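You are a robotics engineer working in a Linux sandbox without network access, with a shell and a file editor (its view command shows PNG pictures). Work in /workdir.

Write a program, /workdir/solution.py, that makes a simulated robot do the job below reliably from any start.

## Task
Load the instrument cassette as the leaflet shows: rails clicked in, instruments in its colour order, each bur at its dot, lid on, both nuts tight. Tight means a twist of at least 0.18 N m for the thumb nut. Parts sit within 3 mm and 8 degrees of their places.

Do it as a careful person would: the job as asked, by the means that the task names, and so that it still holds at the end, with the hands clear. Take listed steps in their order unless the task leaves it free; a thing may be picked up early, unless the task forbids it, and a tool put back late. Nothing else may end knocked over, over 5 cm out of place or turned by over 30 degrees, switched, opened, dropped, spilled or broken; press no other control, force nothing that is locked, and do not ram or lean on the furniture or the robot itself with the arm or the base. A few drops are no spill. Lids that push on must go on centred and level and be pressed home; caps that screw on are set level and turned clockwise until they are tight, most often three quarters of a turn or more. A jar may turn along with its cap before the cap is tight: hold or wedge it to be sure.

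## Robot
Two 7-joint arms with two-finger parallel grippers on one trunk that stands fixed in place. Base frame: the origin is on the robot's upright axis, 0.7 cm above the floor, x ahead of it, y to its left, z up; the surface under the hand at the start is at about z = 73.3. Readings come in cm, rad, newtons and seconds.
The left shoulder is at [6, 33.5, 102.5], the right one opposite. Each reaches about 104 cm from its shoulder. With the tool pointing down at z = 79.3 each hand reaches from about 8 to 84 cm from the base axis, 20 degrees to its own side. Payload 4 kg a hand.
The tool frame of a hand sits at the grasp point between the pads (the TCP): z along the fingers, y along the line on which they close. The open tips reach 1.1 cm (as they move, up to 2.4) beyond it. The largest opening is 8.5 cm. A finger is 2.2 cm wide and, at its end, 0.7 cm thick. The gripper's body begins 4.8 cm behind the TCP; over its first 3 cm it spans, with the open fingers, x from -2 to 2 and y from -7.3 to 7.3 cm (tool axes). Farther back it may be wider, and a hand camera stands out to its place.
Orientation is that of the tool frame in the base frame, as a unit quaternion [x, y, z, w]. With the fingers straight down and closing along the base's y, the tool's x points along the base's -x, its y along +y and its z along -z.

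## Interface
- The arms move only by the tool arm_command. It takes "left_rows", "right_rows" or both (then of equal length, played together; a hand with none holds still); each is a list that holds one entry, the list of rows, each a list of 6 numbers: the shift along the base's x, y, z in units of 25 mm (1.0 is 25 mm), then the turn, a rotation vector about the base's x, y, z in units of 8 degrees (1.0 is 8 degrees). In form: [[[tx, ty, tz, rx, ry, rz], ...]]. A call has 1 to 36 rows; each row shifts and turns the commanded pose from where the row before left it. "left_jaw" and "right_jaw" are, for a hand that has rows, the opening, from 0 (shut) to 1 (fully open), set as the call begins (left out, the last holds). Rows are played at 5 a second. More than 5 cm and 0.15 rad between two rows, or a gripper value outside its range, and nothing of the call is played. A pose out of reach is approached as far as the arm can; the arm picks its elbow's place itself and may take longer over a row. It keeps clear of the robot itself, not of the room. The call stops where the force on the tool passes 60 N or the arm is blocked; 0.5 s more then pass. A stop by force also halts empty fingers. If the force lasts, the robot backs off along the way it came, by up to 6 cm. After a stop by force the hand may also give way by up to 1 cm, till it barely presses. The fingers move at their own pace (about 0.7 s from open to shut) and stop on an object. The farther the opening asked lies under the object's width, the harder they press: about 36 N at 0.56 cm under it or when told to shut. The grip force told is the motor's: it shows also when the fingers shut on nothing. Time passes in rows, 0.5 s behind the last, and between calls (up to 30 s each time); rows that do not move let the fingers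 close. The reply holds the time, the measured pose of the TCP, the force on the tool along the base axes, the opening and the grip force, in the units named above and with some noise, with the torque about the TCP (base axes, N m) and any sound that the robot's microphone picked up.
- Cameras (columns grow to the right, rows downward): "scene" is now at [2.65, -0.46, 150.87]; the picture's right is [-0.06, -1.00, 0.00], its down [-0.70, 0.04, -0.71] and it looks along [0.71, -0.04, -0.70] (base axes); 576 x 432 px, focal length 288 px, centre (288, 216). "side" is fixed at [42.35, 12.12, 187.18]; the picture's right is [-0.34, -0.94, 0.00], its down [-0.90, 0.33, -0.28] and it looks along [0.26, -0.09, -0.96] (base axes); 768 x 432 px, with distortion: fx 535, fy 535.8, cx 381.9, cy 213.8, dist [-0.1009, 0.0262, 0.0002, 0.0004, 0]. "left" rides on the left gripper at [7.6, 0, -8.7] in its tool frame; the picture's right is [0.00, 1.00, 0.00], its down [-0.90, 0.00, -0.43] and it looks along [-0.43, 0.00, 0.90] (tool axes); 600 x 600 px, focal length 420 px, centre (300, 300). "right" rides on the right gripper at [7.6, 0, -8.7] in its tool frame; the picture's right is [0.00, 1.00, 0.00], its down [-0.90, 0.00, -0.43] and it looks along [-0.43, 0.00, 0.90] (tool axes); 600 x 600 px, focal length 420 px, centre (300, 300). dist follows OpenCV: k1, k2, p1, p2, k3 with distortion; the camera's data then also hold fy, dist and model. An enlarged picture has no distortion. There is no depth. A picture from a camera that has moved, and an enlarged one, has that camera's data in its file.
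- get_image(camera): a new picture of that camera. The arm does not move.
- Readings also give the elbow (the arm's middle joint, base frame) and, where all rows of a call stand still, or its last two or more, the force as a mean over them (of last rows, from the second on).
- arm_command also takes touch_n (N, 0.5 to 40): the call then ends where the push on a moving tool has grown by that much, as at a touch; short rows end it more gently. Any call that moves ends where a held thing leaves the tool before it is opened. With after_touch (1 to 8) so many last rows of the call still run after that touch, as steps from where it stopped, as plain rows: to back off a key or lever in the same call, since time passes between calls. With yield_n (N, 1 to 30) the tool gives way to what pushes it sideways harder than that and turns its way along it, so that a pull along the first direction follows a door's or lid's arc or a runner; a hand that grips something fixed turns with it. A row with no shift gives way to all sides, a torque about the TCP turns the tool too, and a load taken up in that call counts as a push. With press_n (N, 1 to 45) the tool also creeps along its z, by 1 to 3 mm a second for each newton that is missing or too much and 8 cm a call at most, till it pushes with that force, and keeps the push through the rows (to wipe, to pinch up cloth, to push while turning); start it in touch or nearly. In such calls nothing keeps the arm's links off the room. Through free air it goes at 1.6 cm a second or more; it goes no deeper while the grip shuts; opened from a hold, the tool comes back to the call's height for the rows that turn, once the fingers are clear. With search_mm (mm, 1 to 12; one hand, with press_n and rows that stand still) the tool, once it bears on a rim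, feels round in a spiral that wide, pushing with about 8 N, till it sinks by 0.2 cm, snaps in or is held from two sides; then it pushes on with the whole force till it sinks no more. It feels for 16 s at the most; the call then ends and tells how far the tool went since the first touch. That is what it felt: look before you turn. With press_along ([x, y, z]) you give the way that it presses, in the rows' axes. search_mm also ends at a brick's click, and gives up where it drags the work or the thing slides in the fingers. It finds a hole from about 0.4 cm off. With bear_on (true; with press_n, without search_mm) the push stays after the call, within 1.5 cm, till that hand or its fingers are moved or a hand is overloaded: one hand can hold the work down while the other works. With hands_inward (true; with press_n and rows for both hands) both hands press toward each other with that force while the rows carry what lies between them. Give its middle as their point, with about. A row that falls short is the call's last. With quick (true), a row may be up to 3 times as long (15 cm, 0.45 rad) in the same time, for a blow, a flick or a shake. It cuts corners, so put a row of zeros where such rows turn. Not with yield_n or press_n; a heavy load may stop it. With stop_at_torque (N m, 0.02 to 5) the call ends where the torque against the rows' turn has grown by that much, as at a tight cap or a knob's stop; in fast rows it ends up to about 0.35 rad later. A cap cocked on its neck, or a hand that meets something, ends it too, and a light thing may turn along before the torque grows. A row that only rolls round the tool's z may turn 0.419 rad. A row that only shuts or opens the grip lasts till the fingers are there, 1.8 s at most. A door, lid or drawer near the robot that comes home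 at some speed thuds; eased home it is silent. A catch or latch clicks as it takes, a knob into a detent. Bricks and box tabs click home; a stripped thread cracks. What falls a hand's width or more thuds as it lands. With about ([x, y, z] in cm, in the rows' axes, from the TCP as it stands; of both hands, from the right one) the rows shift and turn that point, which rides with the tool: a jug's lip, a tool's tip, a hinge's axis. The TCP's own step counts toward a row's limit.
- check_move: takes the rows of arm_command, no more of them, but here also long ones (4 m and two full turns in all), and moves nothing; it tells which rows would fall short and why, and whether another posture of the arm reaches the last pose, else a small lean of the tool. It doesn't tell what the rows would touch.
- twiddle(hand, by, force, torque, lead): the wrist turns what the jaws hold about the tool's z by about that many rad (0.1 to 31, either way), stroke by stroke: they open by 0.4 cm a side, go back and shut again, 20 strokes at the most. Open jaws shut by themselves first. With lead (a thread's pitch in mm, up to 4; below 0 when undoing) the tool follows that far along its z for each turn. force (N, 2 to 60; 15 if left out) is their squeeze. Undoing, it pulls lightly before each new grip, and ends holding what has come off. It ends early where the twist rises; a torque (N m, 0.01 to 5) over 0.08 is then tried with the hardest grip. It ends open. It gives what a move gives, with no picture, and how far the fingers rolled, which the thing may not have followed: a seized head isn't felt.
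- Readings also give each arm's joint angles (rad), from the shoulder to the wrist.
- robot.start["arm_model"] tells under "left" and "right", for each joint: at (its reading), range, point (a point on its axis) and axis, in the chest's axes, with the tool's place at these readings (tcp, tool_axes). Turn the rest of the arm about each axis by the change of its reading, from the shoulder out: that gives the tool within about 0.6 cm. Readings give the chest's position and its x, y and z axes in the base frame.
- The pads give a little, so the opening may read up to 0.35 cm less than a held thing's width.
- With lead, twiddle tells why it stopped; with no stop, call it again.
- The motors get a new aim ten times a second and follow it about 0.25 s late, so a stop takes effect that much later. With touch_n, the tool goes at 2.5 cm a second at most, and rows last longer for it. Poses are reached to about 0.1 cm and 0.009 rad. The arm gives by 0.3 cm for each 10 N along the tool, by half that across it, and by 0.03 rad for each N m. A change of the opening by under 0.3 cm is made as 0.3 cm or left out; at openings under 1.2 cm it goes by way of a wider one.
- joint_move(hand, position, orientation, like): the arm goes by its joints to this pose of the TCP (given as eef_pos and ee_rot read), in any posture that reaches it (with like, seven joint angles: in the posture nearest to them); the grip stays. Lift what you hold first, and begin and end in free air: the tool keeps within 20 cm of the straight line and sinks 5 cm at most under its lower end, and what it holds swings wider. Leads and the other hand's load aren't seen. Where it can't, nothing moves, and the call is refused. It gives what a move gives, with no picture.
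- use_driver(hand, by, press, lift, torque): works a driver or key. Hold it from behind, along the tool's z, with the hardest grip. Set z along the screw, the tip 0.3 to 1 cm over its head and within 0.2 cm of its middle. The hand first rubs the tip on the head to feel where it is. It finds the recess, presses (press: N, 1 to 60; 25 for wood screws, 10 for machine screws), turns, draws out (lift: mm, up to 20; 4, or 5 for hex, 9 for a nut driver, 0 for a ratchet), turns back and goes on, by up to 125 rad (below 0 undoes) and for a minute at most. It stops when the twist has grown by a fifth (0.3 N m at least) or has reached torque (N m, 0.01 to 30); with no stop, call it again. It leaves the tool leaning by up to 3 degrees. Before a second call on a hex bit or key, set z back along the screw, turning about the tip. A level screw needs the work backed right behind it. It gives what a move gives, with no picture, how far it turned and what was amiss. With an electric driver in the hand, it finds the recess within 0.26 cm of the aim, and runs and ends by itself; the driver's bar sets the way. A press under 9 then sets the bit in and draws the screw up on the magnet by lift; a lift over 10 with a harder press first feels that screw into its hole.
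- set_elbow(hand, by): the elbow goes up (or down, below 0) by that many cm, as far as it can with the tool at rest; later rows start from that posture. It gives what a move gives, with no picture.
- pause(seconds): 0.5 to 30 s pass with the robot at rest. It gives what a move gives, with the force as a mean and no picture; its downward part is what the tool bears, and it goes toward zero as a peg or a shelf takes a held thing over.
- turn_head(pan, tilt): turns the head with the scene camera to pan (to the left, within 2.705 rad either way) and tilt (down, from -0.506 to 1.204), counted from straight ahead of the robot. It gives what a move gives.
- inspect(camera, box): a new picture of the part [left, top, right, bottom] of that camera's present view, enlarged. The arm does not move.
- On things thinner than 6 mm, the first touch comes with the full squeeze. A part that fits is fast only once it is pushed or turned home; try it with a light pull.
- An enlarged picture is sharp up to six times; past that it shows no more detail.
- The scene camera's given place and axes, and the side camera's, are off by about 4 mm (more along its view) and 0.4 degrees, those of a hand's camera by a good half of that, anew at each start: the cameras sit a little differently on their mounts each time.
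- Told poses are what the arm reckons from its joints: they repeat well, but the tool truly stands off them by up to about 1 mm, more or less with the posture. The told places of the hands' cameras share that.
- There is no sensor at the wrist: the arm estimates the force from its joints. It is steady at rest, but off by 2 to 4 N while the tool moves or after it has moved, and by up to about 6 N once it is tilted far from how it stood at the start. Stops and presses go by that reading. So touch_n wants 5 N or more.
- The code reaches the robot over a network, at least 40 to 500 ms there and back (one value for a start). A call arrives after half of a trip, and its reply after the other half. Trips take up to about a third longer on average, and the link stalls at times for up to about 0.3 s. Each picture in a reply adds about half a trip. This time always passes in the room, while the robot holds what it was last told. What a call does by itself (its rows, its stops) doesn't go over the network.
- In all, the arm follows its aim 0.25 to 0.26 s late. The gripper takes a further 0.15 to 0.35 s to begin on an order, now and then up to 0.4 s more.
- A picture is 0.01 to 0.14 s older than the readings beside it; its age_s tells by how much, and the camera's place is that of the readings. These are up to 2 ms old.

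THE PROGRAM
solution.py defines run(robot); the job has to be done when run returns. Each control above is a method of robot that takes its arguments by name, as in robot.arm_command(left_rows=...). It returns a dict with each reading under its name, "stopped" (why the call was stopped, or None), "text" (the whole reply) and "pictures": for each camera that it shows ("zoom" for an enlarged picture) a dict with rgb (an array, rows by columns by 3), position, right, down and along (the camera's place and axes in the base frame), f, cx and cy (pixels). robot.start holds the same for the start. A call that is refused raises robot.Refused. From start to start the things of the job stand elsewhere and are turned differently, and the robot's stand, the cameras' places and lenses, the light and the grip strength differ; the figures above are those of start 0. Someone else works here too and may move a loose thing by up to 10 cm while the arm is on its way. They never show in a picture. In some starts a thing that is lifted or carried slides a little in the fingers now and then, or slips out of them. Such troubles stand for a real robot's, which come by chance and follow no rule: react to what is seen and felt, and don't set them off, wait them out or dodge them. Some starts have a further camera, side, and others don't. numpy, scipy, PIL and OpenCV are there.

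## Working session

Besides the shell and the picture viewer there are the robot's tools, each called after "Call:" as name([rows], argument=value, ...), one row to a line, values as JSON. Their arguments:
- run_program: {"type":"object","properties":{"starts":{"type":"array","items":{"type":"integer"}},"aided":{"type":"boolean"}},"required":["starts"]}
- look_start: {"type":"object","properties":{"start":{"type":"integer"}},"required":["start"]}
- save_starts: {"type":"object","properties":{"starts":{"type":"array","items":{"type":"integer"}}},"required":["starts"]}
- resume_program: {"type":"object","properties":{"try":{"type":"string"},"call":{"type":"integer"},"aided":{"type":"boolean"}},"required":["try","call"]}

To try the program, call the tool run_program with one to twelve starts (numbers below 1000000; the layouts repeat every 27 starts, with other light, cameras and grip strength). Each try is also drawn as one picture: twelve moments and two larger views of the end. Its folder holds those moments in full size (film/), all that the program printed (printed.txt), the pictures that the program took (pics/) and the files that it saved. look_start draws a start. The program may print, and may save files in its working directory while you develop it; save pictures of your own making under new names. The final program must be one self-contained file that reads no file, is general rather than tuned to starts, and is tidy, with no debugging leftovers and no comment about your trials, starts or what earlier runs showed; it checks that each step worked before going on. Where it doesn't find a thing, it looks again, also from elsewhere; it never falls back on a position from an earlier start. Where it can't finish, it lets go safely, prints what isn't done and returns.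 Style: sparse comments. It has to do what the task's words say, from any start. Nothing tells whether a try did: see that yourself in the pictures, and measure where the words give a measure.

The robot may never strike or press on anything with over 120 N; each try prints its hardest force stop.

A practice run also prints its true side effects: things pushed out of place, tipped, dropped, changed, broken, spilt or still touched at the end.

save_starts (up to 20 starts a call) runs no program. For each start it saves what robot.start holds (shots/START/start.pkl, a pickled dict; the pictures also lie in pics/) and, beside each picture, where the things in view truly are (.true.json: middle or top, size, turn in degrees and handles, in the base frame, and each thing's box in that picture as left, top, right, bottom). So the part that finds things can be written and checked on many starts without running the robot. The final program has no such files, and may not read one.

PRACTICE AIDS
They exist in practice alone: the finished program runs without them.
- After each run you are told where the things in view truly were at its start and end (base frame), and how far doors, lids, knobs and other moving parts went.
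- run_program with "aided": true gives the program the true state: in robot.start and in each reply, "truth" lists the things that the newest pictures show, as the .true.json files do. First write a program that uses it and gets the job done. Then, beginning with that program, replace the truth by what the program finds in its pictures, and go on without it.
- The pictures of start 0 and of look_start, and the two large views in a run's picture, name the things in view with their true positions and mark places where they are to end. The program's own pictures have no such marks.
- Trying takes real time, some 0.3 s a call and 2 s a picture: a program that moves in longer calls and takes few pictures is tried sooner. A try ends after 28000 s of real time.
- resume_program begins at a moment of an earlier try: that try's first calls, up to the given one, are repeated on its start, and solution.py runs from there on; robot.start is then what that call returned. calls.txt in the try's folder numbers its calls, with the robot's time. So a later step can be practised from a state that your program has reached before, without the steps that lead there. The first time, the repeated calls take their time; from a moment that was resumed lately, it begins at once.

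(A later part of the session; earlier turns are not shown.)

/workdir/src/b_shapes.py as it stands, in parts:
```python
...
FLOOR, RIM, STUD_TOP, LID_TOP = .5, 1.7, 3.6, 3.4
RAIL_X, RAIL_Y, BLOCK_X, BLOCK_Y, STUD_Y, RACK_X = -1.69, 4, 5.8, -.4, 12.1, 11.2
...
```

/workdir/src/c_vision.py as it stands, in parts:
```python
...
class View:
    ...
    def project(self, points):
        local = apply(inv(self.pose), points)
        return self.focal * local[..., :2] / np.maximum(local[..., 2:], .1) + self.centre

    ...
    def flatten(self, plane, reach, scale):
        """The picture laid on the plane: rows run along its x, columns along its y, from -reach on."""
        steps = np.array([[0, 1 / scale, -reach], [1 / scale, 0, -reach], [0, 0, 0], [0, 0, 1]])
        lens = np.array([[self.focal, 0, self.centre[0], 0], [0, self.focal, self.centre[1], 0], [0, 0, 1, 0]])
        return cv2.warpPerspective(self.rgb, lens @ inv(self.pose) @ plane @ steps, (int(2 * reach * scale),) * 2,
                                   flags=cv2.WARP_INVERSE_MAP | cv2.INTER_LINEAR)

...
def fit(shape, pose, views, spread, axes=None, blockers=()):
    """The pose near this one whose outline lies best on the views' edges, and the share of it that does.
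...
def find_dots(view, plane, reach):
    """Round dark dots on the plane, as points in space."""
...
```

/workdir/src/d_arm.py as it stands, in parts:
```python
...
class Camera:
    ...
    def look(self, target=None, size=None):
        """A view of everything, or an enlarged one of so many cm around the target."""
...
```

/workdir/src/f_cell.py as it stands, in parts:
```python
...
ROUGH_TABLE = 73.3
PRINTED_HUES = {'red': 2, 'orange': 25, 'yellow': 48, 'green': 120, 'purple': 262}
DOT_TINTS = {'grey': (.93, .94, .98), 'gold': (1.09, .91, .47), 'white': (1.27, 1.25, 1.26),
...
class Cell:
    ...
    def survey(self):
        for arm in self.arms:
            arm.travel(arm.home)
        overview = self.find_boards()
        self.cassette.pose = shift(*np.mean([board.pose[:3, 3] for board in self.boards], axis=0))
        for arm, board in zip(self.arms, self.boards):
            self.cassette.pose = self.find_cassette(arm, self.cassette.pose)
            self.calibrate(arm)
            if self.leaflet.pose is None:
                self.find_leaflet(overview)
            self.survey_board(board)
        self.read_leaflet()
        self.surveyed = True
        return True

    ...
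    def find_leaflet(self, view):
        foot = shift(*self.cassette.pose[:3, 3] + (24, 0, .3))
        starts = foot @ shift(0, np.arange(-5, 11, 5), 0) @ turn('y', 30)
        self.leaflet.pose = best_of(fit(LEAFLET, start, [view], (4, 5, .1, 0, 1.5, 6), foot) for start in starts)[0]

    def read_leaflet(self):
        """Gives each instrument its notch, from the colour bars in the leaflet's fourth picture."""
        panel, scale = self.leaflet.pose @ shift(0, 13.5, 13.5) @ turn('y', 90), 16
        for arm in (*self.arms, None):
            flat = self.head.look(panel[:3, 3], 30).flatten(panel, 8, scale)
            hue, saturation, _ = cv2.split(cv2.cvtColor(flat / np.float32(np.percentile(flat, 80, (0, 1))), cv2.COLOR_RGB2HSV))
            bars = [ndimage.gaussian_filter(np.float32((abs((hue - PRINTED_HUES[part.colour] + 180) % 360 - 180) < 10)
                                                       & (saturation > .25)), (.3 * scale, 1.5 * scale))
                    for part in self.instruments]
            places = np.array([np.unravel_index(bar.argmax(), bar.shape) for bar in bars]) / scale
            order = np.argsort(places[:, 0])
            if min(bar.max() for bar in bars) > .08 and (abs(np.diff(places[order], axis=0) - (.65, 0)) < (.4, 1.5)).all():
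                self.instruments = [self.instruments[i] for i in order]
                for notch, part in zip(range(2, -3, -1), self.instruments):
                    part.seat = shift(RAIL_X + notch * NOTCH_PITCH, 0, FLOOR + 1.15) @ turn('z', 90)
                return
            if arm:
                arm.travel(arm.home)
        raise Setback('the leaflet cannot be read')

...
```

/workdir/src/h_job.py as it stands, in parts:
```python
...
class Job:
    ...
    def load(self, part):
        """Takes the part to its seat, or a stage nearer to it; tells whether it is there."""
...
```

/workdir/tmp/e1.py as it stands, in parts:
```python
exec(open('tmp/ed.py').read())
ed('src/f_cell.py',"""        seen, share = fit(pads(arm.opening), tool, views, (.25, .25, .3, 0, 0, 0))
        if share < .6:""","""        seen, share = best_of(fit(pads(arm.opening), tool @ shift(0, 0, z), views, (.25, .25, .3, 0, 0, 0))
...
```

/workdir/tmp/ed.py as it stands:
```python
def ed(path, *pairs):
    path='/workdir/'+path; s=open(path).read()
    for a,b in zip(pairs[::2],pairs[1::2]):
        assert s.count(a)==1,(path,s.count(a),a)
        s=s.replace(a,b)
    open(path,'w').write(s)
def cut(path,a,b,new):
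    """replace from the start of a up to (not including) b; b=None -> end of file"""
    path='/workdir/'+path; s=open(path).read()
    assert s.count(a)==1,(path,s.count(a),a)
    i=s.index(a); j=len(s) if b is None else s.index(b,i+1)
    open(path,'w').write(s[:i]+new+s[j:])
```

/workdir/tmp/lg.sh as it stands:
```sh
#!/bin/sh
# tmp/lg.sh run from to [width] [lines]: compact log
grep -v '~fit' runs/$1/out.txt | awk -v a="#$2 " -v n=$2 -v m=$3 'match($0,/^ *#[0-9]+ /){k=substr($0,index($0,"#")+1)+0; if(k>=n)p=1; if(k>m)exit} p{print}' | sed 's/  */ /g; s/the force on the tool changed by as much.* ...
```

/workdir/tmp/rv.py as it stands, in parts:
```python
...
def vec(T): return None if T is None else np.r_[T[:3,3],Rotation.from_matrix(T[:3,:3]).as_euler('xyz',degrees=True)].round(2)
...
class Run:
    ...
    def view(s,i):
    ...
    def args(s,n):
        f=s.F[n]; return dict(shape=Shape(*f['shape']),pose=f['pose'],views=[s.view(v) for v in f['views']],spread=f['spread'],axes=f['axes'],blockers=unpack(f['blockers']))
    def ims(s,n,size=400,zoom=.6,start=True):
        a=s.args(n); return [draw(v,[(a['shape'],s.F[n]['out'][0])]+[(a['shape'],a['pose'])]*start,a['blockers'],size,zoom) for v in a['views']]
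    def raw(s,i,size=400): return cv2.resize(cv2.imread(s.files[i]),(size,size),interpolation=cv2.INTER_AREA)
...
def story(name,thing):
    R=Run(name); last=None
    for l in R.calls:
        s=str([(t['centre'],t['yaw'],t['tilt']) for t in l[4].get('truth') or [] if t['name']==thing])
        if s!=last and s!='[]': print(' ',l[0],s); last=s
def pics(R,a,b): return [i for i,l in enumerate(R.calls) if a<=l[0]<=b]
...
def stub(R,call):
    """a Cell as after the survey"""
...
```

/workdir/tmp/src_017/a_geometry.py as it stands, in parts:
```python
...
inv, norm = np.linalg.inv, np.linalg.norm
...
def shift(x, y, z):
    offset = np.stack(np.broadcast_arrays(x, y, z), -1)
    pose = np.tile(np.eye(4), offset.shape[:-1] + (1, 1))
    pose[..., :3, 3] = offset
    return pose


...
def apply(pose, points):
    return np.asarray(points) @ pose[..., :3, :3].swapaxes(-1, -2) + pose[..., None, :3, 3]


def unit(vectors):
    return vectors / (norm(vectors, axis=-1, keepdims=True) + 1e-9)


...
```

View /workdir/tmp/m.png

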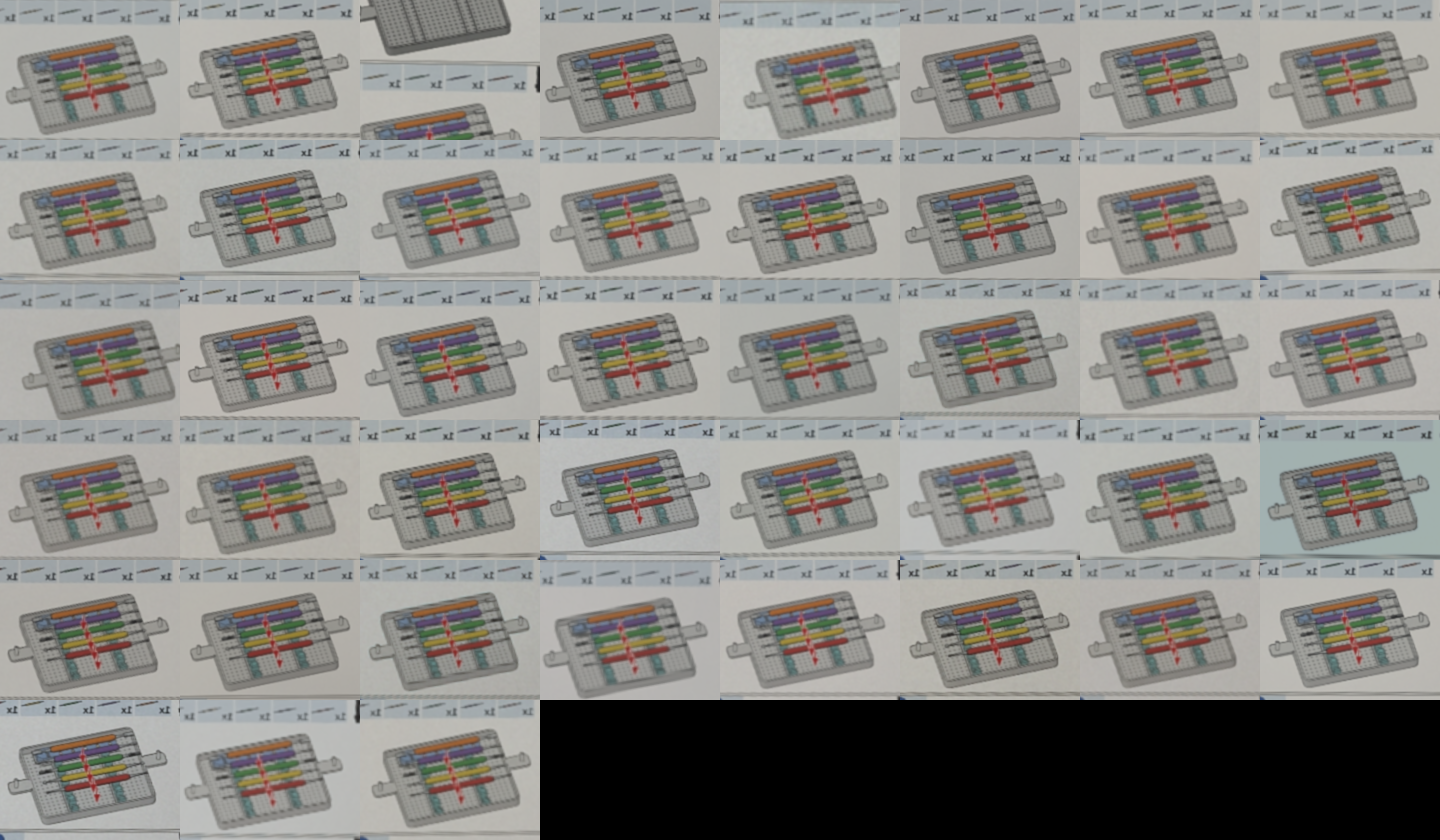

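```bash
cd /workdir && cat > tmp/e2.py <<'E'
exec(open('tmp/ed.py').read())
ed('src/f_cell.py',"PRINTED_HUES = {'red': 2, 'orange': 25, 'yellow': 48, 'green': 120, 'purple': 262}",
"PRINTED_HUES = {'red': (-15, 13), 'orange': (15, 35), 'yellow': (38, 65), 'green': (85, 150), 'purple': (240, 300)}",
"""            flat = self.head.look(panel[:3, 3], 30).flatten(panel, 8, scale)
            hue, saturation, _ = cv2.split(cv2.cvtColor(flat / np.float32(np.percentile(flat, 80, (0, 1))), cv2.COLOR_RGB2HSV))
            bars = [ndimage.gaussian_filter(np.float32((abs((hue - PRINTED_HUES[part.colour] + 180) % 360 - 180) < 10)
                                                       & (saturation > .25)), (.3 * scale, 1.5 * scale))
                    for part in self.instruments]
""","""            flat = self.head.look(panel[:3, 3], 30).flatten(panel, 8, scale)
            hue, saturation, _ = cv2.split(cv2.cvtColor(flat, cv2.COLOR_RGB2HSV))
            bars = [ndimage.gaussian_filter(np.float32(((hue - low) % 360 < high - low) & (saturation > .22)),
                                            (.3 * scale, 1.5 * scale))
                    for low, high in (PRINTED_HUES[part.colour] for part in self.instruments)]
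""","np.arange(-5, 11, 5)","np.arange(-10, 11, 4)",
"""            if self.leaflet.pose is None:
                self.find_leaflet(overview)
""","""            self.find_leaflet(overview)
""")
E
python3 tmp/e2.py; cat > tmp/i4.py <<'E'
exec(open('tmp/rv.py').read())
scale=16; M=[]
for d,flat in pickle.load(open('tmp/leaf.pkl','rb')):
    hue, saturation, _ = cv2.split(cv2.cvtColor(flat, cv2.COLOR_RGB2HSV))
    bars = [ndimage.gaussian_filter(np.float32(((hue - low) % 360 < high - low) & (saturation > .22)),(.3 * scale, 1.5 * scale)) for low, high in PRINTED_HUES.values()]
    places = np.array([np.unravel_index(bar.argmax(), bar.shape) for bar in bars]) / scale; order = np.argsort(places[:, 0])
    M.append([*order,*[b.max() for b in bars],*abs(np.diff(places[order], axis=0) - (.65, 0)).max(0)])
print(np.min(M,0),np.max(M,0),sep='\n')
E
python3 tmp/i4.py; n=$(grep -m1 -A3 '> insert' runs/018_start52/out.txt | grep -o '#[0-9]*' | head -1 | tr -d '#'); grep -m1 'best Plan' runs/018_start52/out.txt; tmp/lg.sh 018_start52 $n $((n+75)) 150 200 | grep -v 'offset right\|grid' | awk 'NR<32 || /offset|secure|best|Setback/' | head -50
```

```text
[1.   4.   3.   2.   0.   0.37 0.34 0.29 0.24 0.22 0.09 0.44]
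[1.   4.   3.   2.   0.   0.44 0.41 0.35 0.29 0.27 0.1  0.69]
  < best Plan(right c4.3 w3.5 g<0.00 1.93 2.57 |180.0 45.0 90.0> t<50.23 35.11 75.82 |179.7 -48.1 5.0> to<64.57 -5.17 76.38 |180.0 45.0 -80.0>) 1.3s
 #35 93s r rows=26 [64.59 -5.18 77.85] F [-0.8 1.5 -0.7] w 3.28 38.8 rel 0.01 -0.01 1.42 |0.2 -0.0 -179.8
 > measure_grip right
 #39 97s r rows=4 [64.59 -5.45 77.99] F [-1.5 1.9 -1.4] w 3.28 39.0 rel 0.04 -0.02 1.01 |0.2 0.2 180.0
 #40 98s r rows=3 [64.57 -5.45 77.6 ] F [-0.8 0.6 -0.7] w 3.28 38.9 rel 0.03 -0.01 0.62 |0.1 0.2 180.0
 #41 101s r rows=8 [64.6 -5.46 77.15] F [-3.3 0. 5.2] w 3.28 39.5 rel 0.05 -0.02 0.18 |-0.1 0.1 179.9
 #42 102s r rows=2 [64.61 -5.47 77.15] F [-2.7 -0.3 6.8] w 3.28 38.7 rel 0.06 -0.02 0.18 |-0.3 0.1 179.9
 #43 105s r rows=19 touch_n=40 [64.92 -5.58 77.05] F [-1.8 0.4 3.3] w 3.28 38.5 rel 0.33 -0.12 0.13 |-1.3 0.2 -179.6 STOP 12 (right hand): TOUCH
 #44 108s r rows=3 jaw=0.43 [64.89 -5.62 76.99] F [-1.1 1.6 -0.8] w 3.76 0.2
 #45 110s r rows=6 [64.88 -5.55 79.01] F [-1.7 0.5 -0.4] w 3.76 0.1
 #46 112s r rows=6 [64.86 -5.55 83.72] F [-1.1 2.1 -1.7] w 3.76 0.0
 > secure right rail right
 > check right rail right
 < offset [0.21,0.11,1.18] 0.0s
 < check 0.11 4.0s
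 > push_home right rail right
 #50 119s r rows=17 jaw=0.00 [67.77 -2.84 78.93] F [0.6 0.7 0. ] w 0.0 30.5
 #51 121s r rows=6 [67.77 -2.8 78.38] F [-5.3 -0.9 10.6] w 0.0 31.9
 #52 126s r rows=19 touch_n=40 [68.02 -1.58 76.58] F [-2.6 0.3 3.7] w 0.0 31.0 STOP 18 (right hand): TOUCH
 #53 128s r rows=7 [68.02 -1.51 83.58] F [ 0.2 0.9 -0.2] w 0.0 31.5
 #54 130s r rows=7 jaw=0.00 [61.11 -4.05 79. ] F [-0.4 1.4 -1.4] w 0.0 31.1
 #55 132s r rows=6 [61.14 -4.02 78.38] F [-5.7 -2.5 12.1] w 0.0 31.0
 #56 136s r rows=19 touch_n=40 [61.14 -4.03 78.4 ] F [-2.3 0.2 4.7] w 0.0 31.0 STOP 12 (right hand): TOUCH
 #57 138s r rows=6 [61.09 -4.02 83.55] F [ 0. 1.2 -0.9] w 0.0 31.1
 > check right rail right
 < secure False 38.1s
 < load False 115.4s
 > load right rail
 > examine right rail
 #61 142s r rows=6 jaw=1.00 [59.2 -4.8 86.5] F [-0.7 1.2 -0.7] w 8.48 0.1
 < offset [0.22,0.11,1.18] 0.0s
 #63 145s r rows=6 [ 61.27 -15.57 86.5 ] F [-0.4 0.9 -0.2] w 8.48 0.0
 < offset [0.65,0.86,14.40] 0.0s
 < offset [0.60,2.17,177.32] 0.0s
 > best
 !! Setback there is no way to grip the right rail
 < offset [0.59,2.07,177.32] 0.0s
 < offset [0.64,2.05,179.61] 0.0s
 < offset [0.61,2.11,178.63] 0.0s
 > best
 !! Setback there is no way to grip the right rail
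 < offset [0.60,2.12,178.63] 0.0s
 < offset [0.62,2.23,178.64] 0.0s
 < offset [0.61,2.07,177.24] 0.0s
 > best
 !! Setback there is no way to grip the right rail
 < offset [0.61,2.08,177.24] 0.0s
 < offset [0.56,2.06,179.39] 0.0s
 < offset [0.61,2.13,178.09] 0.0s
 > best
 !! Setback there is no way to grip the right rail
```

```bash
cd /workdir && cat > tmp/i4.py <<'E'
exec(open('tmp/rv.py').read())
R=Run('018_start52'); ims=[]
C=stub(R,47).cassette.pose; S=C@shift(RAIL_X,-RAIL_Y,FLOOR); print(vec(C),vec(S))
for n,f in enumerate(R.F):
    if 'shape' in f and f['shape'][0][0]=='teal' and 36<=f['call']<=66 and f['out'][1]>.72: print(n,f['call'],[v['id'] for v in f['views']],vec(inv(S)@f['out'][0]@shift(0,0,.9)),round(f['out'][1],2))
for i in pics(R,36,66): print(i,R.calls[i][0],[(t['centre'],t['yaw'],t['tilt']) for t in R.calls[i][4]['truth'] if 'rail' in t['name']][:1])
I=pics(R,47,66)
cv2.imwrite('tmp/m.png',np.vstack([np.hstack([R.raw(i,600) for i in (I[1],I[4])]),np.hstack([R.raw(i,600) for i in (I[6],I[7])])]))
E
python3 tmp/i4.py
```

```text
[65.2   0.99 73.31  0.    0.    9.99] [64.23 -3.24 73.81  0.    0.    9.99]
273 38 [19] [   0.04    0.53    2.12   -7.58    0.28 -179.61] 0.98
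284 62 [27] [  0.59  -0.17   1.41   0.27   3.51 -13.96] 0.98
288 62 [27] [  0.54  -0.16   1.24 179.59  -0.01 -13.9 ] 0.98
297 64 [27, 28] [   0.55   -0.15    1.22 -177.34    0.34  -13.82] 0.96
306 64 [27, 28] [   0.54   -0.14    1.21 -178.26    0.08  -13.92] 0.96
18 36 [([64.3, -3.2, 76.1], -80.0, 3)]
19 37 [([64.3, -3.2, 76.1], -80.0, 3)]
20 38 [([64.3, -3.2, 76.1], -80.0, 3)]
21 47 [([64.6, -3.7, 75.2], -80.0, 0)]
22 48 [([64.6, -3.7, 75.2], -80.0, 0)]
23 49 [([64.6, -3.7, 75.2], -80.0, 0)]
24 58 [([64.8, -3.3, 75.2], 86.0, 180)]
25 59 [([64.8, -3.3, 75.2], 86.0, 180)]
26 60 [([64.8, -3.3, 75.2], 86.0, 180)]
27 62 [([64.8, -3.3, 75.2], 86.0, 180)]
28 64 [([64.8, -3.3, 75.2], 86.0, 180)]
29 66 [([64.8, -3.3, 75.2], 86.0, 180)]
```

View /workdir/tmp/m.png

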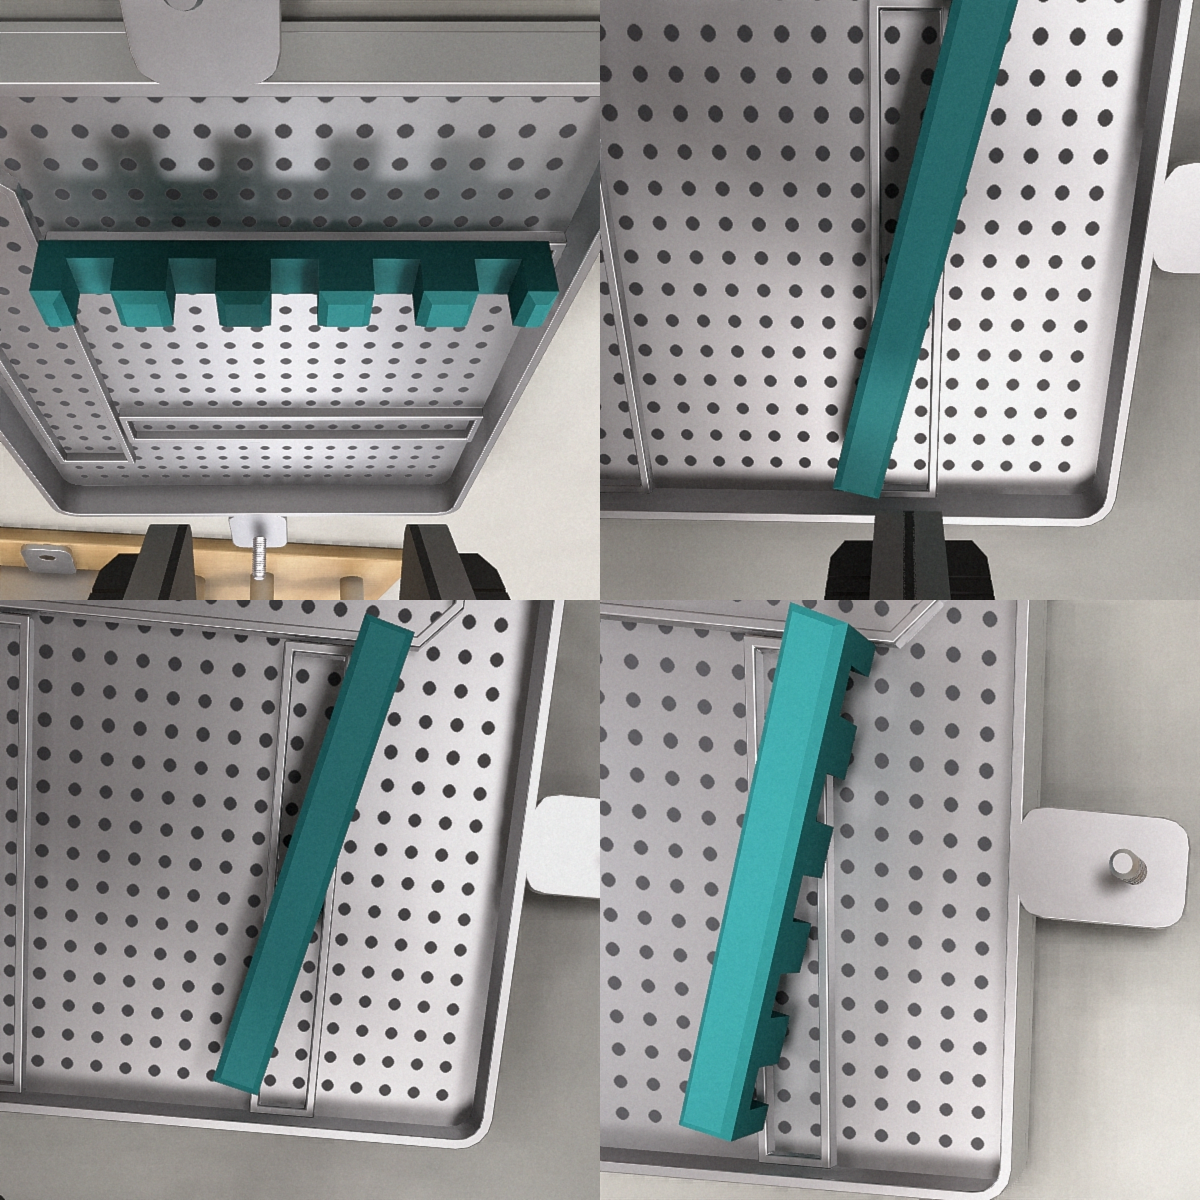

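```bash
cd /workdir && awk '/post_watcher/{p=1} /#50 /{exit} p' runs/018_start52/out.txt | grep 'grid\|fit\|#2[0-9] \|#3[0-5]' | sed 's/  */ /g' | cut -c1-150; grep -m4 'grid' runs/018_start52/out.txt; cat > tmp/i4.py <<'E'
exec(open('tmp/rv.py').read())
R=Run('018_start52'); ims=[]
for f in R.F:
    if 'grid' in f and f['call'] in(36,38):
        v=R.view(f['views'][0]); im=cv2.imread(R.files[f['views'][0]['id']])
        for u in v.project(find_dots(v,f['pose']@shift(0,0,FLOOR),13)): cv2.circle(im,tuple(np.int32(u.round())),2,(0,0,255),-1)
        ims.append(im)
cv2.imwrite('tmp/m.png',np.hstack(ims+R.ims(273,600,.6,False)))
E
python3 tmp/i4.py
```

```text
 #26 67s l rows=12 jaw=1.00 [66.07 21.42 90.17] F [-1.4 1.1 0.6] w 8.53 0.0 
 #27 71s l rows=16 [ 37.96 47.95 100.44] F [-0.6 -0.1 -1.4] w 8.53 0.0 
 #28 76s r rows=23 jaw=0.44 [50.23 35.12 78.3 ] F [ 1.9 1. -2.2] w 3.8 0.1 
 ~fit269 teal [V16] [<52.93 35.31 73.97 |93.1 -0.2 -85.1>,0.89]
 #30 79s r rows=5 jaw=0.44 [50.24 35.07 77.28] F [ 0. 0.9 -0.6] w 3.8 0.0 
 #31 82s r rows=7 touch_n=8 [50.21 35.07 75.79] F [-0.2 1.3 1.8] w 3.8 0.5 
 #32 84s r rows=4 jaw=0.00 [50.23 35.13 75.78] F [-1.5 -0.5 1.4] w 3.28 38.9 
 #33 86s r rows=6 [50.25 35.1 77.27] F [ 0.9 0.1 -2. ] w 3.28 38.7 
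 grid270 V17 None 
 #35 93s r rows=26 [64.59 -5.18 77.85] F [-0.8 1.5 -0.7] w 3.28 38.8 rel 0.01 -0.01 1.42 |0.2 -0.0 -179.8
 grid271 V18 <65.19 0.98 73.34 |0.1 -0.0 9.9> d<-0.01 0.02 0.02 |0.1 -0.0 -0.1>
 grid272 V20 None 
 ~fit273 teal [V19] [<64.17 -2.60 75.03 |-7.6 0.3 -169.6>,0.98]
 grid274 V21 <65.20 0.99 73.31 |-0.0 -0.0 10.0> d<0.01 0.01 -0.03 |-0.0 -0.0 0.1>
 grid275 V23 None 
 ~fit276 teal [V22] [<64.38 -3.37 73.85 |-0.9 -0.6 -169.5>,0.53]
    grid0 V2 <65.26 0.84 73.76 |-0.0 -0.2 9.8> d<-1.64 1.37 0.46 |-0.0 -0.2 9.8>
    grid1 V3 <65.31 0.85 73.76 |-0.0 -0.2 9.8> d<0.05 -0.00 0.00 |-0.0 -0.2 0.0>
     grid42 V6 <72.74 31.47 74.07 |-0.0 0.0 0.3> d<0.01 -0.03 0.27 |-0.0 0.0 0.3>
    grid103 V7 <65.60 0.95 73.32 |0.0 -0.2 10.0> d<0.38 -0.12 -0.08 |0.0 -0.2 0.2>
```

View /workdir/tmp/m.png

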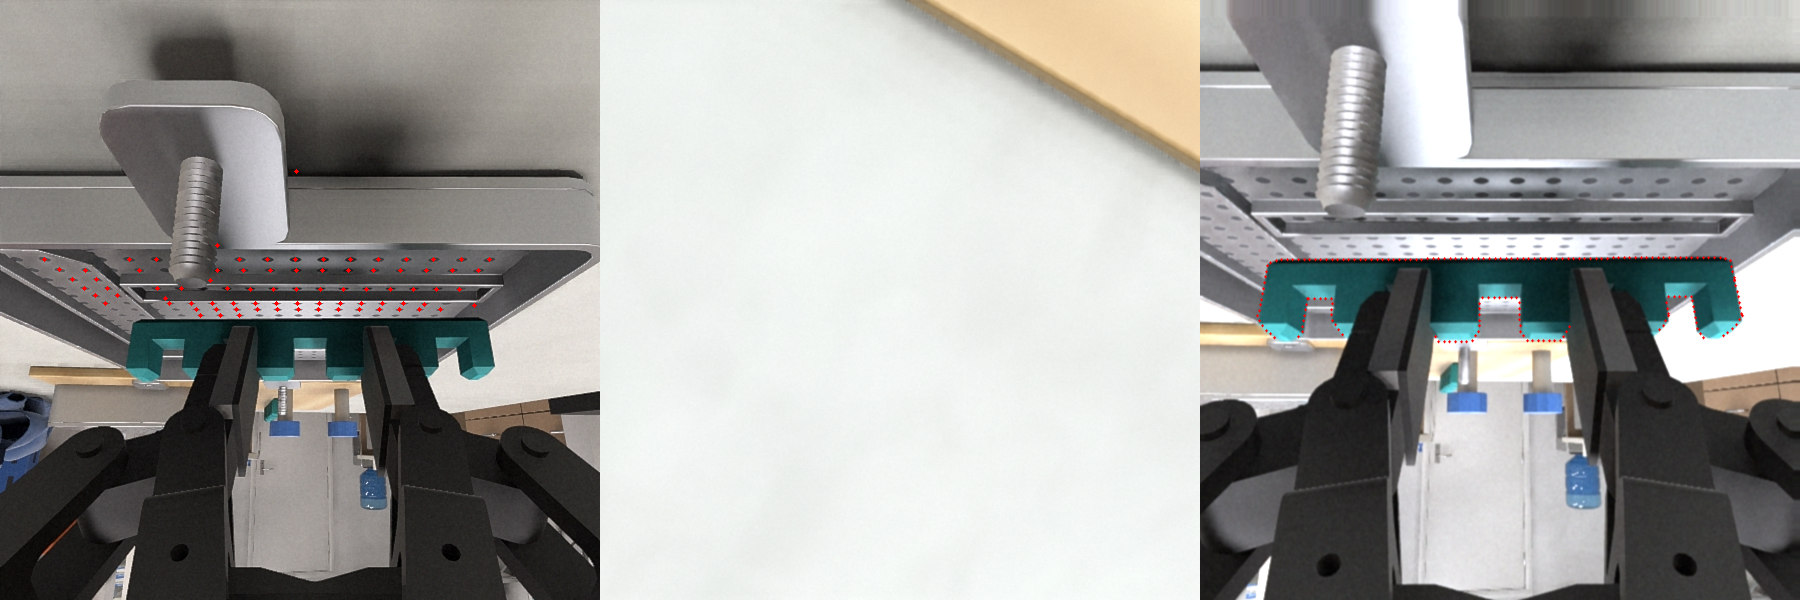

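```bash
cd /workdir && cat > tmp/i9.py <<'E'
exec(open('tmp/rv.py').read())
from collections import Counter
cnt=Counter()
for d in sorted(glob.glob('runs/01[678]_*')):
    R=Run(d[5:])
    for n,f in enumerate(R.F):
        if f.get('spread')==(.2,.1,.2,1.5,4,1.5):
            cnt[f['shape'][0][0],len(f['views'])]+=1
            if f['shape'][0][0]!='teal': continue
            l=R.calls[f['views'][0]['id']]; w=l[4][l[2]['camera']+'_gripper_width']
            if w<3 and len(f['views'])>1: continue
            a=R.args(n); one=fit(**{**a,'views':a['views'][:1]}); c=lambda P:apply(P,[(0,0,.9)])[0]
            t=min([x['centre'] for x in l[4]['truth'] if 'rail' in x['name']],key=lambda x:norm(x-c(one[0])))
            ray=unit(t-a['views'][0].eye)
            print(d[5:],n,l[2]['camera'],w,len(f['views']),'two',c(f['out'][0])-t,round(f['out'][1],2),'one',round((c(one[0])-t)@ray,2),round(one[1],2))
print(sorted(cnt.items()))
E
python3 tmp/i9.py | head -40
```

```text
016_start10 250 left 3.44 2 two [-0.05  0.01 -0.02] 0.84 one 0.03 0.89
016_start11 272 left 3.45 2 two [ 0.07  0.05 -0.1 ] 0.96 one -0.05 0.96
016_start11 329 right 3.45 2 two [-0.03  0.03 -0.06] 0.87 one 0.05 0.93
016_start13 233 left 3.44 2 two [-0.05 -0.08 -0.05] 0.86 one 0.09 0.9
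016_start17 298 right 3.43 1 two [-0.06  0.03 -0.07] 0.94 one 0.08 0.95
016_start2 300 left 3.44 2 two [ 0.   -0.01 -0.04] 0.83 one 0.06 0.92
016_start4 263 left 3.43 2 two [-0.05 -0.13  0.01] 0.84 one 0.14 0.95
016_start5 233 left 3.44 2 two [-0.04 -0.02 -0.1 ] 0.86 one 0.13 0.94
016_start7 259 left 3.44 2 two [0.02 0.09 0.02] 0.83 one -0.01 0.92
016_start7 293 left 3.44 2 two [0.01 0.01 0.04] 0.87 one -0.0 0.96
016_start8 410 right 3.44 2 two [-0.01  0.04 -0.02] 0.86 one -0.05 0.96
017_start13 245 right 8.52 1 two [ 0.04 -0.02 -0.06] 0.83 one -0.01 0.81
017_start35 313 left 3.43 2 two [-0.   -0.11  0.12] 0.84 one 0.13 0.93
017_start39 237 left 3.44 2 two [-0.   -0.05  0.01] 0.84 one 0.0 0.89
017_start41 226 right 3.44 1 two [-0.07  0.12  0.05] 0.91 one -0.04 0.86
017_start45 241 left 3.44 2 two [ 0.01 -0.04  0.05] 0.86 one -0.04 0.89
017_start48 252 left 3.43 2 two [-0.01 -0.04  0.03] 0.87 one 0.04 0.95
017_start49 215 left 3.43 2 two [ 0.04 -0.    0.07] 0.82 one -0.05 0.88
017_start49 249 left 3.43 2 two [ 0.08 -0.03  0.12] 0.81 one -0.07 0.9
017_start51 333 left 3.44 2 two [-0.01 -0.06 -0.03] 0.87 one 0.06 0.91
017_start52 237 right 3.28 1 two [-0.04  0.6  -0.3 ] 0.97 one 0.66 0.97
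017_start53 224 left 3.43 2 two [-0.   -0.03  0.01] 0.83 one 0.01 0.92
017_start53 283 left 3.43 2 two [-0.05 -0.07  0.01] 0.85 one 0.05 0.92
018_start33 295 left 3.44 2 two [ 0.04 -0.04 -0.01] 0.86 one 0.02 0.91
018_start36 302 left 3.44 2 two [-0.02 -0.02 -0.03] 0.84 one 0.06 0.87
018_start39 280 left 3.33 2 two [ 0.16 -0.04 -0.13] 0.62 one 0.63 0.92
018_start40 336 left 3.44 2 two [ 0.   -0.08  0.06] 0.88 one 0.07 0.92
018_start43 314 left 3.43 2 two [ 0.06 -0.07 -0.08] 0.89 one 0.11 0.97
018_start43 346 left 3.43 2 two [-0.05  0.1  -0.11] 0.88 one 0.1 0.93
018_start45 306 left 3.44 2 two [-0.04 -0.07  0.02] 0.83 one -0.02 0.92
018_start46 336 right 8.51 1 two [-0.    0.02 -0.08] 0.79 one -0.01 0.78
018_start50 379 left 3.43 2 two [ 0.04 -0.23  0.18] 0.85 one -0.13 0.94
018_start50 413 right 3.43 1 two [0.02 0.06 0.02] 0.95 one -0.05 0.96
018_start52 273 right 3.28 1 two [-0.11  0.49 -0.18] 0.98 one 0.52 0.98
[(('black', 1), 1), (('black', 2), 29), (('blue', 1), 2), (('blue', 2), 97), (('brown', 2), 31), (('gold', 1), 1), (('gold', 2), 33), (('green', 2), 34), (('grey', 1), 3), (('grey', 2), 28), (('orange', 2), 31), (('pink', 1), 8), (('pink', 2), 29), (('purple', 2), 32), (('red', 2), 33), (('teal', 1), 7), (('teal', 2), 64), (('white', 2), 30), (('yellow', 2), 31)]
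```

```bash
cd /workdir && cat > tmp/i4.py <<'E'
exec(open('tmp/rv.py').read())
for t in ('instrument cassette','coarse sanding bur','ceramic bur'): print(t); story('018_start39',t)
E
python3 tmp/i4.py | cut -c1-60 | awk '/^[a-z]/{k=0} k++<14' | tr '\n' ';'; echo; cut -c1-80 runs/018_start39/printed.txt | uniq -c | head -14
```

```text
instrument cassette;  3 [([57.1, -4.3, 75.1], -79.0, 0)];  47 [([57.2, -4.2, 75.1], -79.0, 0)];  618 [([57.1, -4.2, 75.1], -79.0, 0)];  621 [([57.1, -4.2, 75.1], -80.0, 0)];  681 [([57.1, -4.3, 75.1], -80.0, 0)];  720 [([57.0, -4.3, 75.1], -80.0, 0)];  723 [([53.2, -1.9, 75.1], -104.0, 0)];coarse sanding bur;  3 [([73.4, -33.5, 76.0], 6.0, 0)];  90 [([73.4, -33.5, 76.0], 5.0, 0)];  496 [([73.7, -33.1, 76.5], 7.0, 1)];  503 [([73.7, -33.1, 75.9], 7.0, 1)];  516 [([74.0, -35.6, 76.0], 4.0, 0)];  528 [([74.2, -35.6, 77.1], 5.0, 3)];  533 [([73.4, -25.8, 75.9], 25.0, 1)];  543 [([73.6, -25.9, 76.7], 22.0, 2)];  548 [([74.7, -25.7, 75.9], 21.0, 1)];  561 [([73.8, -23.9, 76.0], 22.0, 2)];  573 [([74.0, -23.8, 76.6], 24.0, 2)];  578 [([74.0, -23.9, 75.9], 24.0, 0)];  591 [([74.5, -23.8, 75.9], 24.0, 1)];ceramic bur;  3 [([71.8, -41.8, 74.5], -174.0, 83)];  427 [([71.5, -41.8, 74.5], -175.0, 83)];  458 [([70.9, -42.0, 74.5], 27.0, 83)];  468 [([70.9, -42.0, 76.1], 27.0, 83)];  470 [([62.8, -2.0, 78.1], 72.0, 1)];  481 [([62.8, -2.2, 75.9], 71.0, 5)];  603 [([62.7, -2.2, 75.9], 71.0, 5)];  618 [([62.7, -2.3, 75.9], 70.0, 5)];  681 [([62.6, -2.3, 75.9], 70.0, 4)];  720 [([62.6, -2.4, 75.9], 69.0, 5)];  752 [([59.1, -2.2, 75.9], 44.0, 5)];  754 [([59.3, -2.3, 76.0], 45.0, 9)];  762 [([59.0, -2.3, 75.9], 43.0, 4)];
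      1 bur block: the bur block does not go into its seat
      1 grey bur: the fingers did not close on the grey bur
      1 brown bur: stopped in row 1 (right hand): the held thing left the tool; the comm
      1 brown bur: stopped in row 6 (right hand): the held thing left the tool; the comm
      1 brown bur: stopped in row 8 (right hand): the held thing left the tool; the comm
      1 brown bur: stopped in row 4 (right hand): the held thing left the tool; the comm
      1 brown bur: stopped in row 3 (right hand): the held thing left the tool; the comm
      1 brown bur: stopped in row 2 (right hand): the held thing left the tool; the comm
      1 brown bur: stopped in row 6 (right hand): the held thing left the tool; the comm
      2 brown bur: stopped in row 3 (right hand): the held thing left the tool; the comm
      2 brown bur: stopped in row 6 (right hand): the held thing left the tool; the comm
      1 brown bur: the fingers did not close on the brown bur
      1 brown bur: stopped in row 4 (right hand): the held thing left the tool; the comm
      1 brown bur: the fingers did not close on the brown bur
```

```bash
cd /workdir && tmp/lg.sh 018_start39 490 800 150 900 | grep 'left the\|jaw=0.00\|best Plan\|held up\|touch_n' | grep -v Setback | cut -c1-110 | head -52; cat > tmp/i4.py <<'E'
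exec(open('tmp/rv.py').read())
for t in ('cassette right board','coarse sanding bur'): print(t); story('018_start39',t)
E
python3 tmp/i4.py | cut -c1-60 | tr -d '[]()' | tr '\n' ';' | cut -c1-1900
```

```text
 #493 739s r rows=7 touch_n=8 [ 73.35 -33.59 78.41] F [-0.6 1.7 0.1] w 2.37 0.0
 #494 741s r rows=3 jaw=0.00 [ 73.38 -33.6 78.42] F [0. 0.8 1.7] w 1.29 38.2
 #497 744s r rows=17 [ 73.35 -33.62 80.98] F [-0.9 1.7 0. ] w 0.0 31.1 STOP 1 (right hand): the held thing lef
 < best Plan(right c0.0 w1.3 g<0.00 -0.00 4.40 |180.0 0.0 0.0> t<73.68 -33.12 78.58 |180.0 0.8 95.9> to<63.04 
 #510 767s r rows=7 touch_n=8 [ 73.67 -33.04 78.32] F [ 0. -0.2 0.9] w 2.29 0.1
 #511 770s r rows=3 jaw=0.00 [ 73.7 -33.04 78.36] F [0.9 1. 1.8] w 1.26 38.5
 #512 771s r rows=6 [ 73.67 -33.02 80.2 ] F [-0.2 -0.1 0.3] w 0.0 31.4 STOP 6 (right hand): the held thing lef
 < best Plan(right c0.0 w1.3 g<0.00 0.00 4.40 |180.0 0.0 0.0> t<74.01 -35.61 78.58 |180.0 0.5 3.1> to<63.06 -4
 #525 792s r rows=7 touch_n=8 [ 73.99 -35.65 78.51] F [ 0.1 -0.4 -0.1] w 2.37 0.2
 #526 794s r rows=3 jaw=0.00 [ 74.05 -35.65 78.4 ] F [ 0.6 2.4 -0.3] w 1.29 38.9
 #529 798s r rows=21 [ 71.85 -23.21 85.7 ] F [0.9 1.5 2. ] w 0.0 32.3 STOP 8 (right hand): the held thing left
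 < best Plan(right c0.5 w1.3 g<0.00 0.00 4.40 |180.0 0.0 0.0> t<73.43 -25.85 78.58 |180.0 1.3 -23.3> to<63.09 
 #540 814s r rows=7 touch_n=8 [ 73.49 -25.93 78.36] F [0.6 0.7 1.7] w 2.29 0.0
 #541 816s r rows=3 jaw=0.00 [ 73.5 -25.92 78.31] F [-1.3 1.8 1. ] w 1.29 38.3
 #544 819s r rows=21 [ 72.72 -23.45 85.55] F [-0.7 1.8 0.2] w 0.0 31.3 STOP 4 (right hand): the held thing lef
 < best Plan(right c0.5 w1.3 g<-0.00 0.00 4.40 |-180.0 0.0 -165.0> t<74.62 -25.60 78.58 |179.4 -2.1 -66.6> to<
 #555 837s r rows=7 touch_n=8 [ 74.64 -25.59 78.31] F [-0.2 0.8 0.7] w 2.33 0.0
 #556 839s r rows=3 jaw=0.00 [ 74.68 -25.67 78.25] F [-1.6 0.3 0.2] w 1.29 38.7
 #557 840s r rows=6 [ 74.68 -25.65 79.31] F [ 0.1 0.9 -1.1] w 0.0 28.7 STOP 3 (right hand): the held thing lef
 < best Plan(right c0.5 w1.3 g<0.00 -0.00 4.40 |180.0 0.0 -105.0> t<73.76 -23.93 78.58 |179.1 -0.2 16.5> to<63
 #570 862s r rows=7 touch_n=8 [ 73.83 -23.96 78.31] F [0. 1.4 0. ] w 2.33 0.1
 #571 864s r rows=3 jaw=0.00 [ 73.86 -23.94 78.29] F [-1.1 0.1 -0.9] w 1.29 38.7
 #574 867s r rows=17 [ 73.86 -23.98 82.84] F [-1.9 2.8 0.9] w 0.0 29.2 STOP 2 (right hand): the held thing lef
 < best Plan(right c1.5 w1.3 g<-0.00 0.82 4.63 |-180.0 -20.0 -90.0> t<73.17 -24.12 78.81 |179.6 -20.0 16.2> to
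 #585 884s r rows=7 touch_n=8 [ 73.16 -24.07 78.61] F [-0.6 -0.8 0.1] w 2.33 0.0
 #586 885s r rows=3 jaw=0.00 [ 73.18 -24.03 78.62] F [-0.5 -0.1 0.3] w 1.29 39.2
 #587 887s r rows=6 [ 73.27 -24.1 80.35] F [-0.7 -1.1 -0.2] w 0.0 27.8 STOP 6 (right hand): the held thing lef
 < best Plan(right c1.5 w1.3 g<-0.79 0.21 4.63 |180.0 20.0 165.0> t<73.89 -24.33 78.83 |-179.6 18.7 -136.2> to
 #600 910s r rows=7 touch_n=8 [ 73.85 -24.41 78.63] F [-1.1 -1.1 1.2] w 2.29 0.1
 #601 912s r rows=3 jaw=0.00 [ 73.91 -24.39 78.59] F [ 1.3 -0.1 1. ] w 1.29 38.7
 #604 914s r rows=18 [ 73.8 -24.11 85.69] F [ 0.3 -0.6 -0.2] w 0.0 31.6 STOP 3 (right hand): the held thing le
 < best Plan(right c1.6 w1.3 g<-0.71 -0.41 4.63 |180.0 -20.0 30.0> t<74.15 -24.50 78.82 |-179.6 -19.3 60.1> to
 #615 933s r rows=7 touch_n=8 [ 74.13 -24.45 78.63] F [-0.6 0.2 1.1] w 2.33 0.0
 #616 935s r rows=3 jaw=0.00 [ 74.18 -24.46 78.61] F [-1.6 1.2 0.5] w 1.29 39.4
 #619 938s r rows=16 [ 74.05 -24.2 85.69] F [-0.6 -0.1 0. ] w 0.0 29.1 STOP 3 (right hand): the held thing lef
 < best Plan(right c2.1 w1.3 g<-0.41 -0.71 4.63 |180.0 20.0 -120.0> t<74.08 -23.06 78.82 |178.2 19.0 159.3> to
 #630 956s r rows=7 touch_n=8 [ 74. -23.1 78.53] F [-1.4 0.1 2.5] w 2.37 0.0
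 #631 958s r rows=3 jaw=0.00 [ 74.03 -23.07 78.63] F [-1. 0.2 3.4] w 1.29 38.1
 #632 960s r rows=6 [ 74.1 -23.11 80.29] F [ 0.5 1.2 -0.1] w 0.0 27.3 STOP 6 (right hand): the held thing left
 < best Plan(right c2.1 w1.3 g<0.21 -0.79 4.63 |180.0 20.0 -75.0> t<74.37 -23.90 78.80 |177.8 20.5 -137.6> to<
 #645 984s r rows=7 touch_n=8 [ 74.39 -23.92 78.51] F [-1.4 -0.1 1.7] w 2.33 0.0
 #646 986s r rows=3 jaw=0.00 [ 74.39 -23.89 78.46] F [-1.4 -1.5 0.7] w 1.29 38.8
 #647 988s r rows=6 [ 74.35 -23.94 80.23] F [ 0.8 -0.5 0.9] w 0.0 28.2 STOP 6 (right hand): the held thing lef
 < best Plan(right c2.2 w1.3 g<-1.84 0.00 3.52 |180.0 -46.0 0.0> t<74.56 -21.30 77.75 |180.0 -44.4 -65.4> to<6
 #661 1015s r rows=7 touch_n=8 [ 74.66 -21.24 77.48] F [1.3 2.2 2.3] w 2.37 1.2
 #662 1016s r rows=3 jaw=0.00 [ 74.62 -21.33 77.48] F [-0.7 2.6 0.7] w 2.26 38.8
 < best Plan(right c2.2 w1.3 g<0.58 -0.58 4.63 |180.0 -20.0 135.0> t<74.97 -23.82 78.79 |-178.6 -21.3 66.7> to
 #675 1040s r rows=7 touch_n=8 [ 74.94 -23.75 78.47] F [-0.9 0.2 -0.3] w 2.33 0.2
 #676 1042s r rows=3 jaw=0.00 [ 74.94 -23.76 78.42] F [ 0.4 1.2 -0.3] w 1.29 38.9
 #679 1045s r rows=14 [ 72.96 -19.25 85.8 ] F [-0.6 -0.1 0.3] w 0.0 29.7 STOP 4 (right hand): the held thing l
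 < best Plan(right c2.0 w1.3 g<-1.84 -0.00 3.45 |180.0 46.0 180.0> t<75.13 -23.75 77.83 |180.0 39.1 110.9> to<
 #694 1070s r rows=7 touch_n=8 [ 75.21 -23.57 77.57] F [3.2 1.7 2.5] w 2.29 0.9
cassette right board;  14 62.2, -34.9, 74.3, -88.0, 0;  504 62.6, -34.9, 74.3, -86.0, 0;  519 62.8, -36.9, 74.3, -89.0, 0;  534 63.4, -31.0, 74.3, -68.0, 0;  549 64.9, -31.3, 74.3, -66.0, 0;  564 64.2, -29.8, 74.3, -65.0, 0;  579 64.6, -30.0, 74.3, -63.0, 0;  594 65.1, -30.0, 74.3, -63.0, 0;  609 64.6, -28.9, 74.3, -68.0, 0;  624 64.6, -27.8, 74.3, -72.0, 0;  639 64.7, -27.7, 74.3, -72.0, 0;  654 65.0, -27.4, 74.3, -72.0, 0;  669 64.9, -27.5, 74.3, -72.0, 0;  684 64.9, -28.1, 74.3, -80.0, 0;  702 64.7, -28.2, 74.3, -80.0, 0;  723 63.6, -17.3, 75.7, -7.0, 5;  1301 64.0, -16.8, 75.7, -9.0, 5;coarse sanding bur;  3 73.4, -33.5, 76.0, 6.0, 0;  90 73.4, -33.5, 76.0, 5.0, 0;  496 73.7, -33.1, 76.5, 7.0, 1;  503 73.7, -33.1, 75.9, 7.0, 1;  516 74.0, -35.6, 76.0, 4.0, 0;  528 74.2, -35.6, 77.1, 5.0, 3;  533 73.4, -25.8, 75.9, 25.0, 1;  543 73.6, -25.9, 76.7, 22.0, 2;  548 74.7, -25.7, 75.9, 21.0, 1;  561 73.8, -23.9, 76.0, 22.0, 2;  573 74.0, -23.8, 76.6, 24.0, 2;  578 74.0, -23.9, 75.9, 24.0, 0;  591 74.5, -23.8, 75.9, 24.0, 1;  603 74.4, -23.9, 76.9, 19.0, 2;  608 74.6, -23.8, 75.9, 18.0, 0;  618 74.8, -23.4, 77.0, 15.0, 3;  621 74.9, -23.3, 75.9, 15.0, 2;  636 75.0, -23.3, 75.9, 14.0, 2;  651 75.3, -22.9, 75.9, 15.0, 2;  666 75.2, -23.0, 75.9, 15.0, 2;  678 74.9, -23.7, 77.1, 10.0, 6;  684 75.7, -25.2, 76.0, 6.0, 9;  699 75.5, -25.1, 76.4, 14.0, 3;  720 75.6, -25.6, 77.9, 7.0, 12;  723 64.2, -6.1, 78.0, 79.0, 9;  752 64.1, -6.1, 78.0, 79.0, 8;  754 64.5, -6.0, 77.9, 78.0, 8;  755 64.5, -6.0, 78.0, 78.0, 8;  762 64.4, -6.0, 78.1, 78.0, 6;  794 64.5, -6.0, 78.1, 78.0, 6;  825 64.6, -5.9, 78.1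, 78.0, 6;  834 64.7, -5.8, 78.1, 78.0, 6;  843 64.7, -5.8, 78.0, 78.0, 6;  856 64.7, -5.8, 78.1, 78.0, 6;  886 64.8, -5.8, 78.1, 78.0, 6;  895 64.8, -5.8, 78.0, 78.0, 6;  897 64.8, -5.8, 78.0, 77.0, 6;  904 64.8, -5.8, 78.1, 78.0, 6;  927 64.8, -5.8, 77.9, 78.0, 6;  936 64.9, -5.8, 77.9
```

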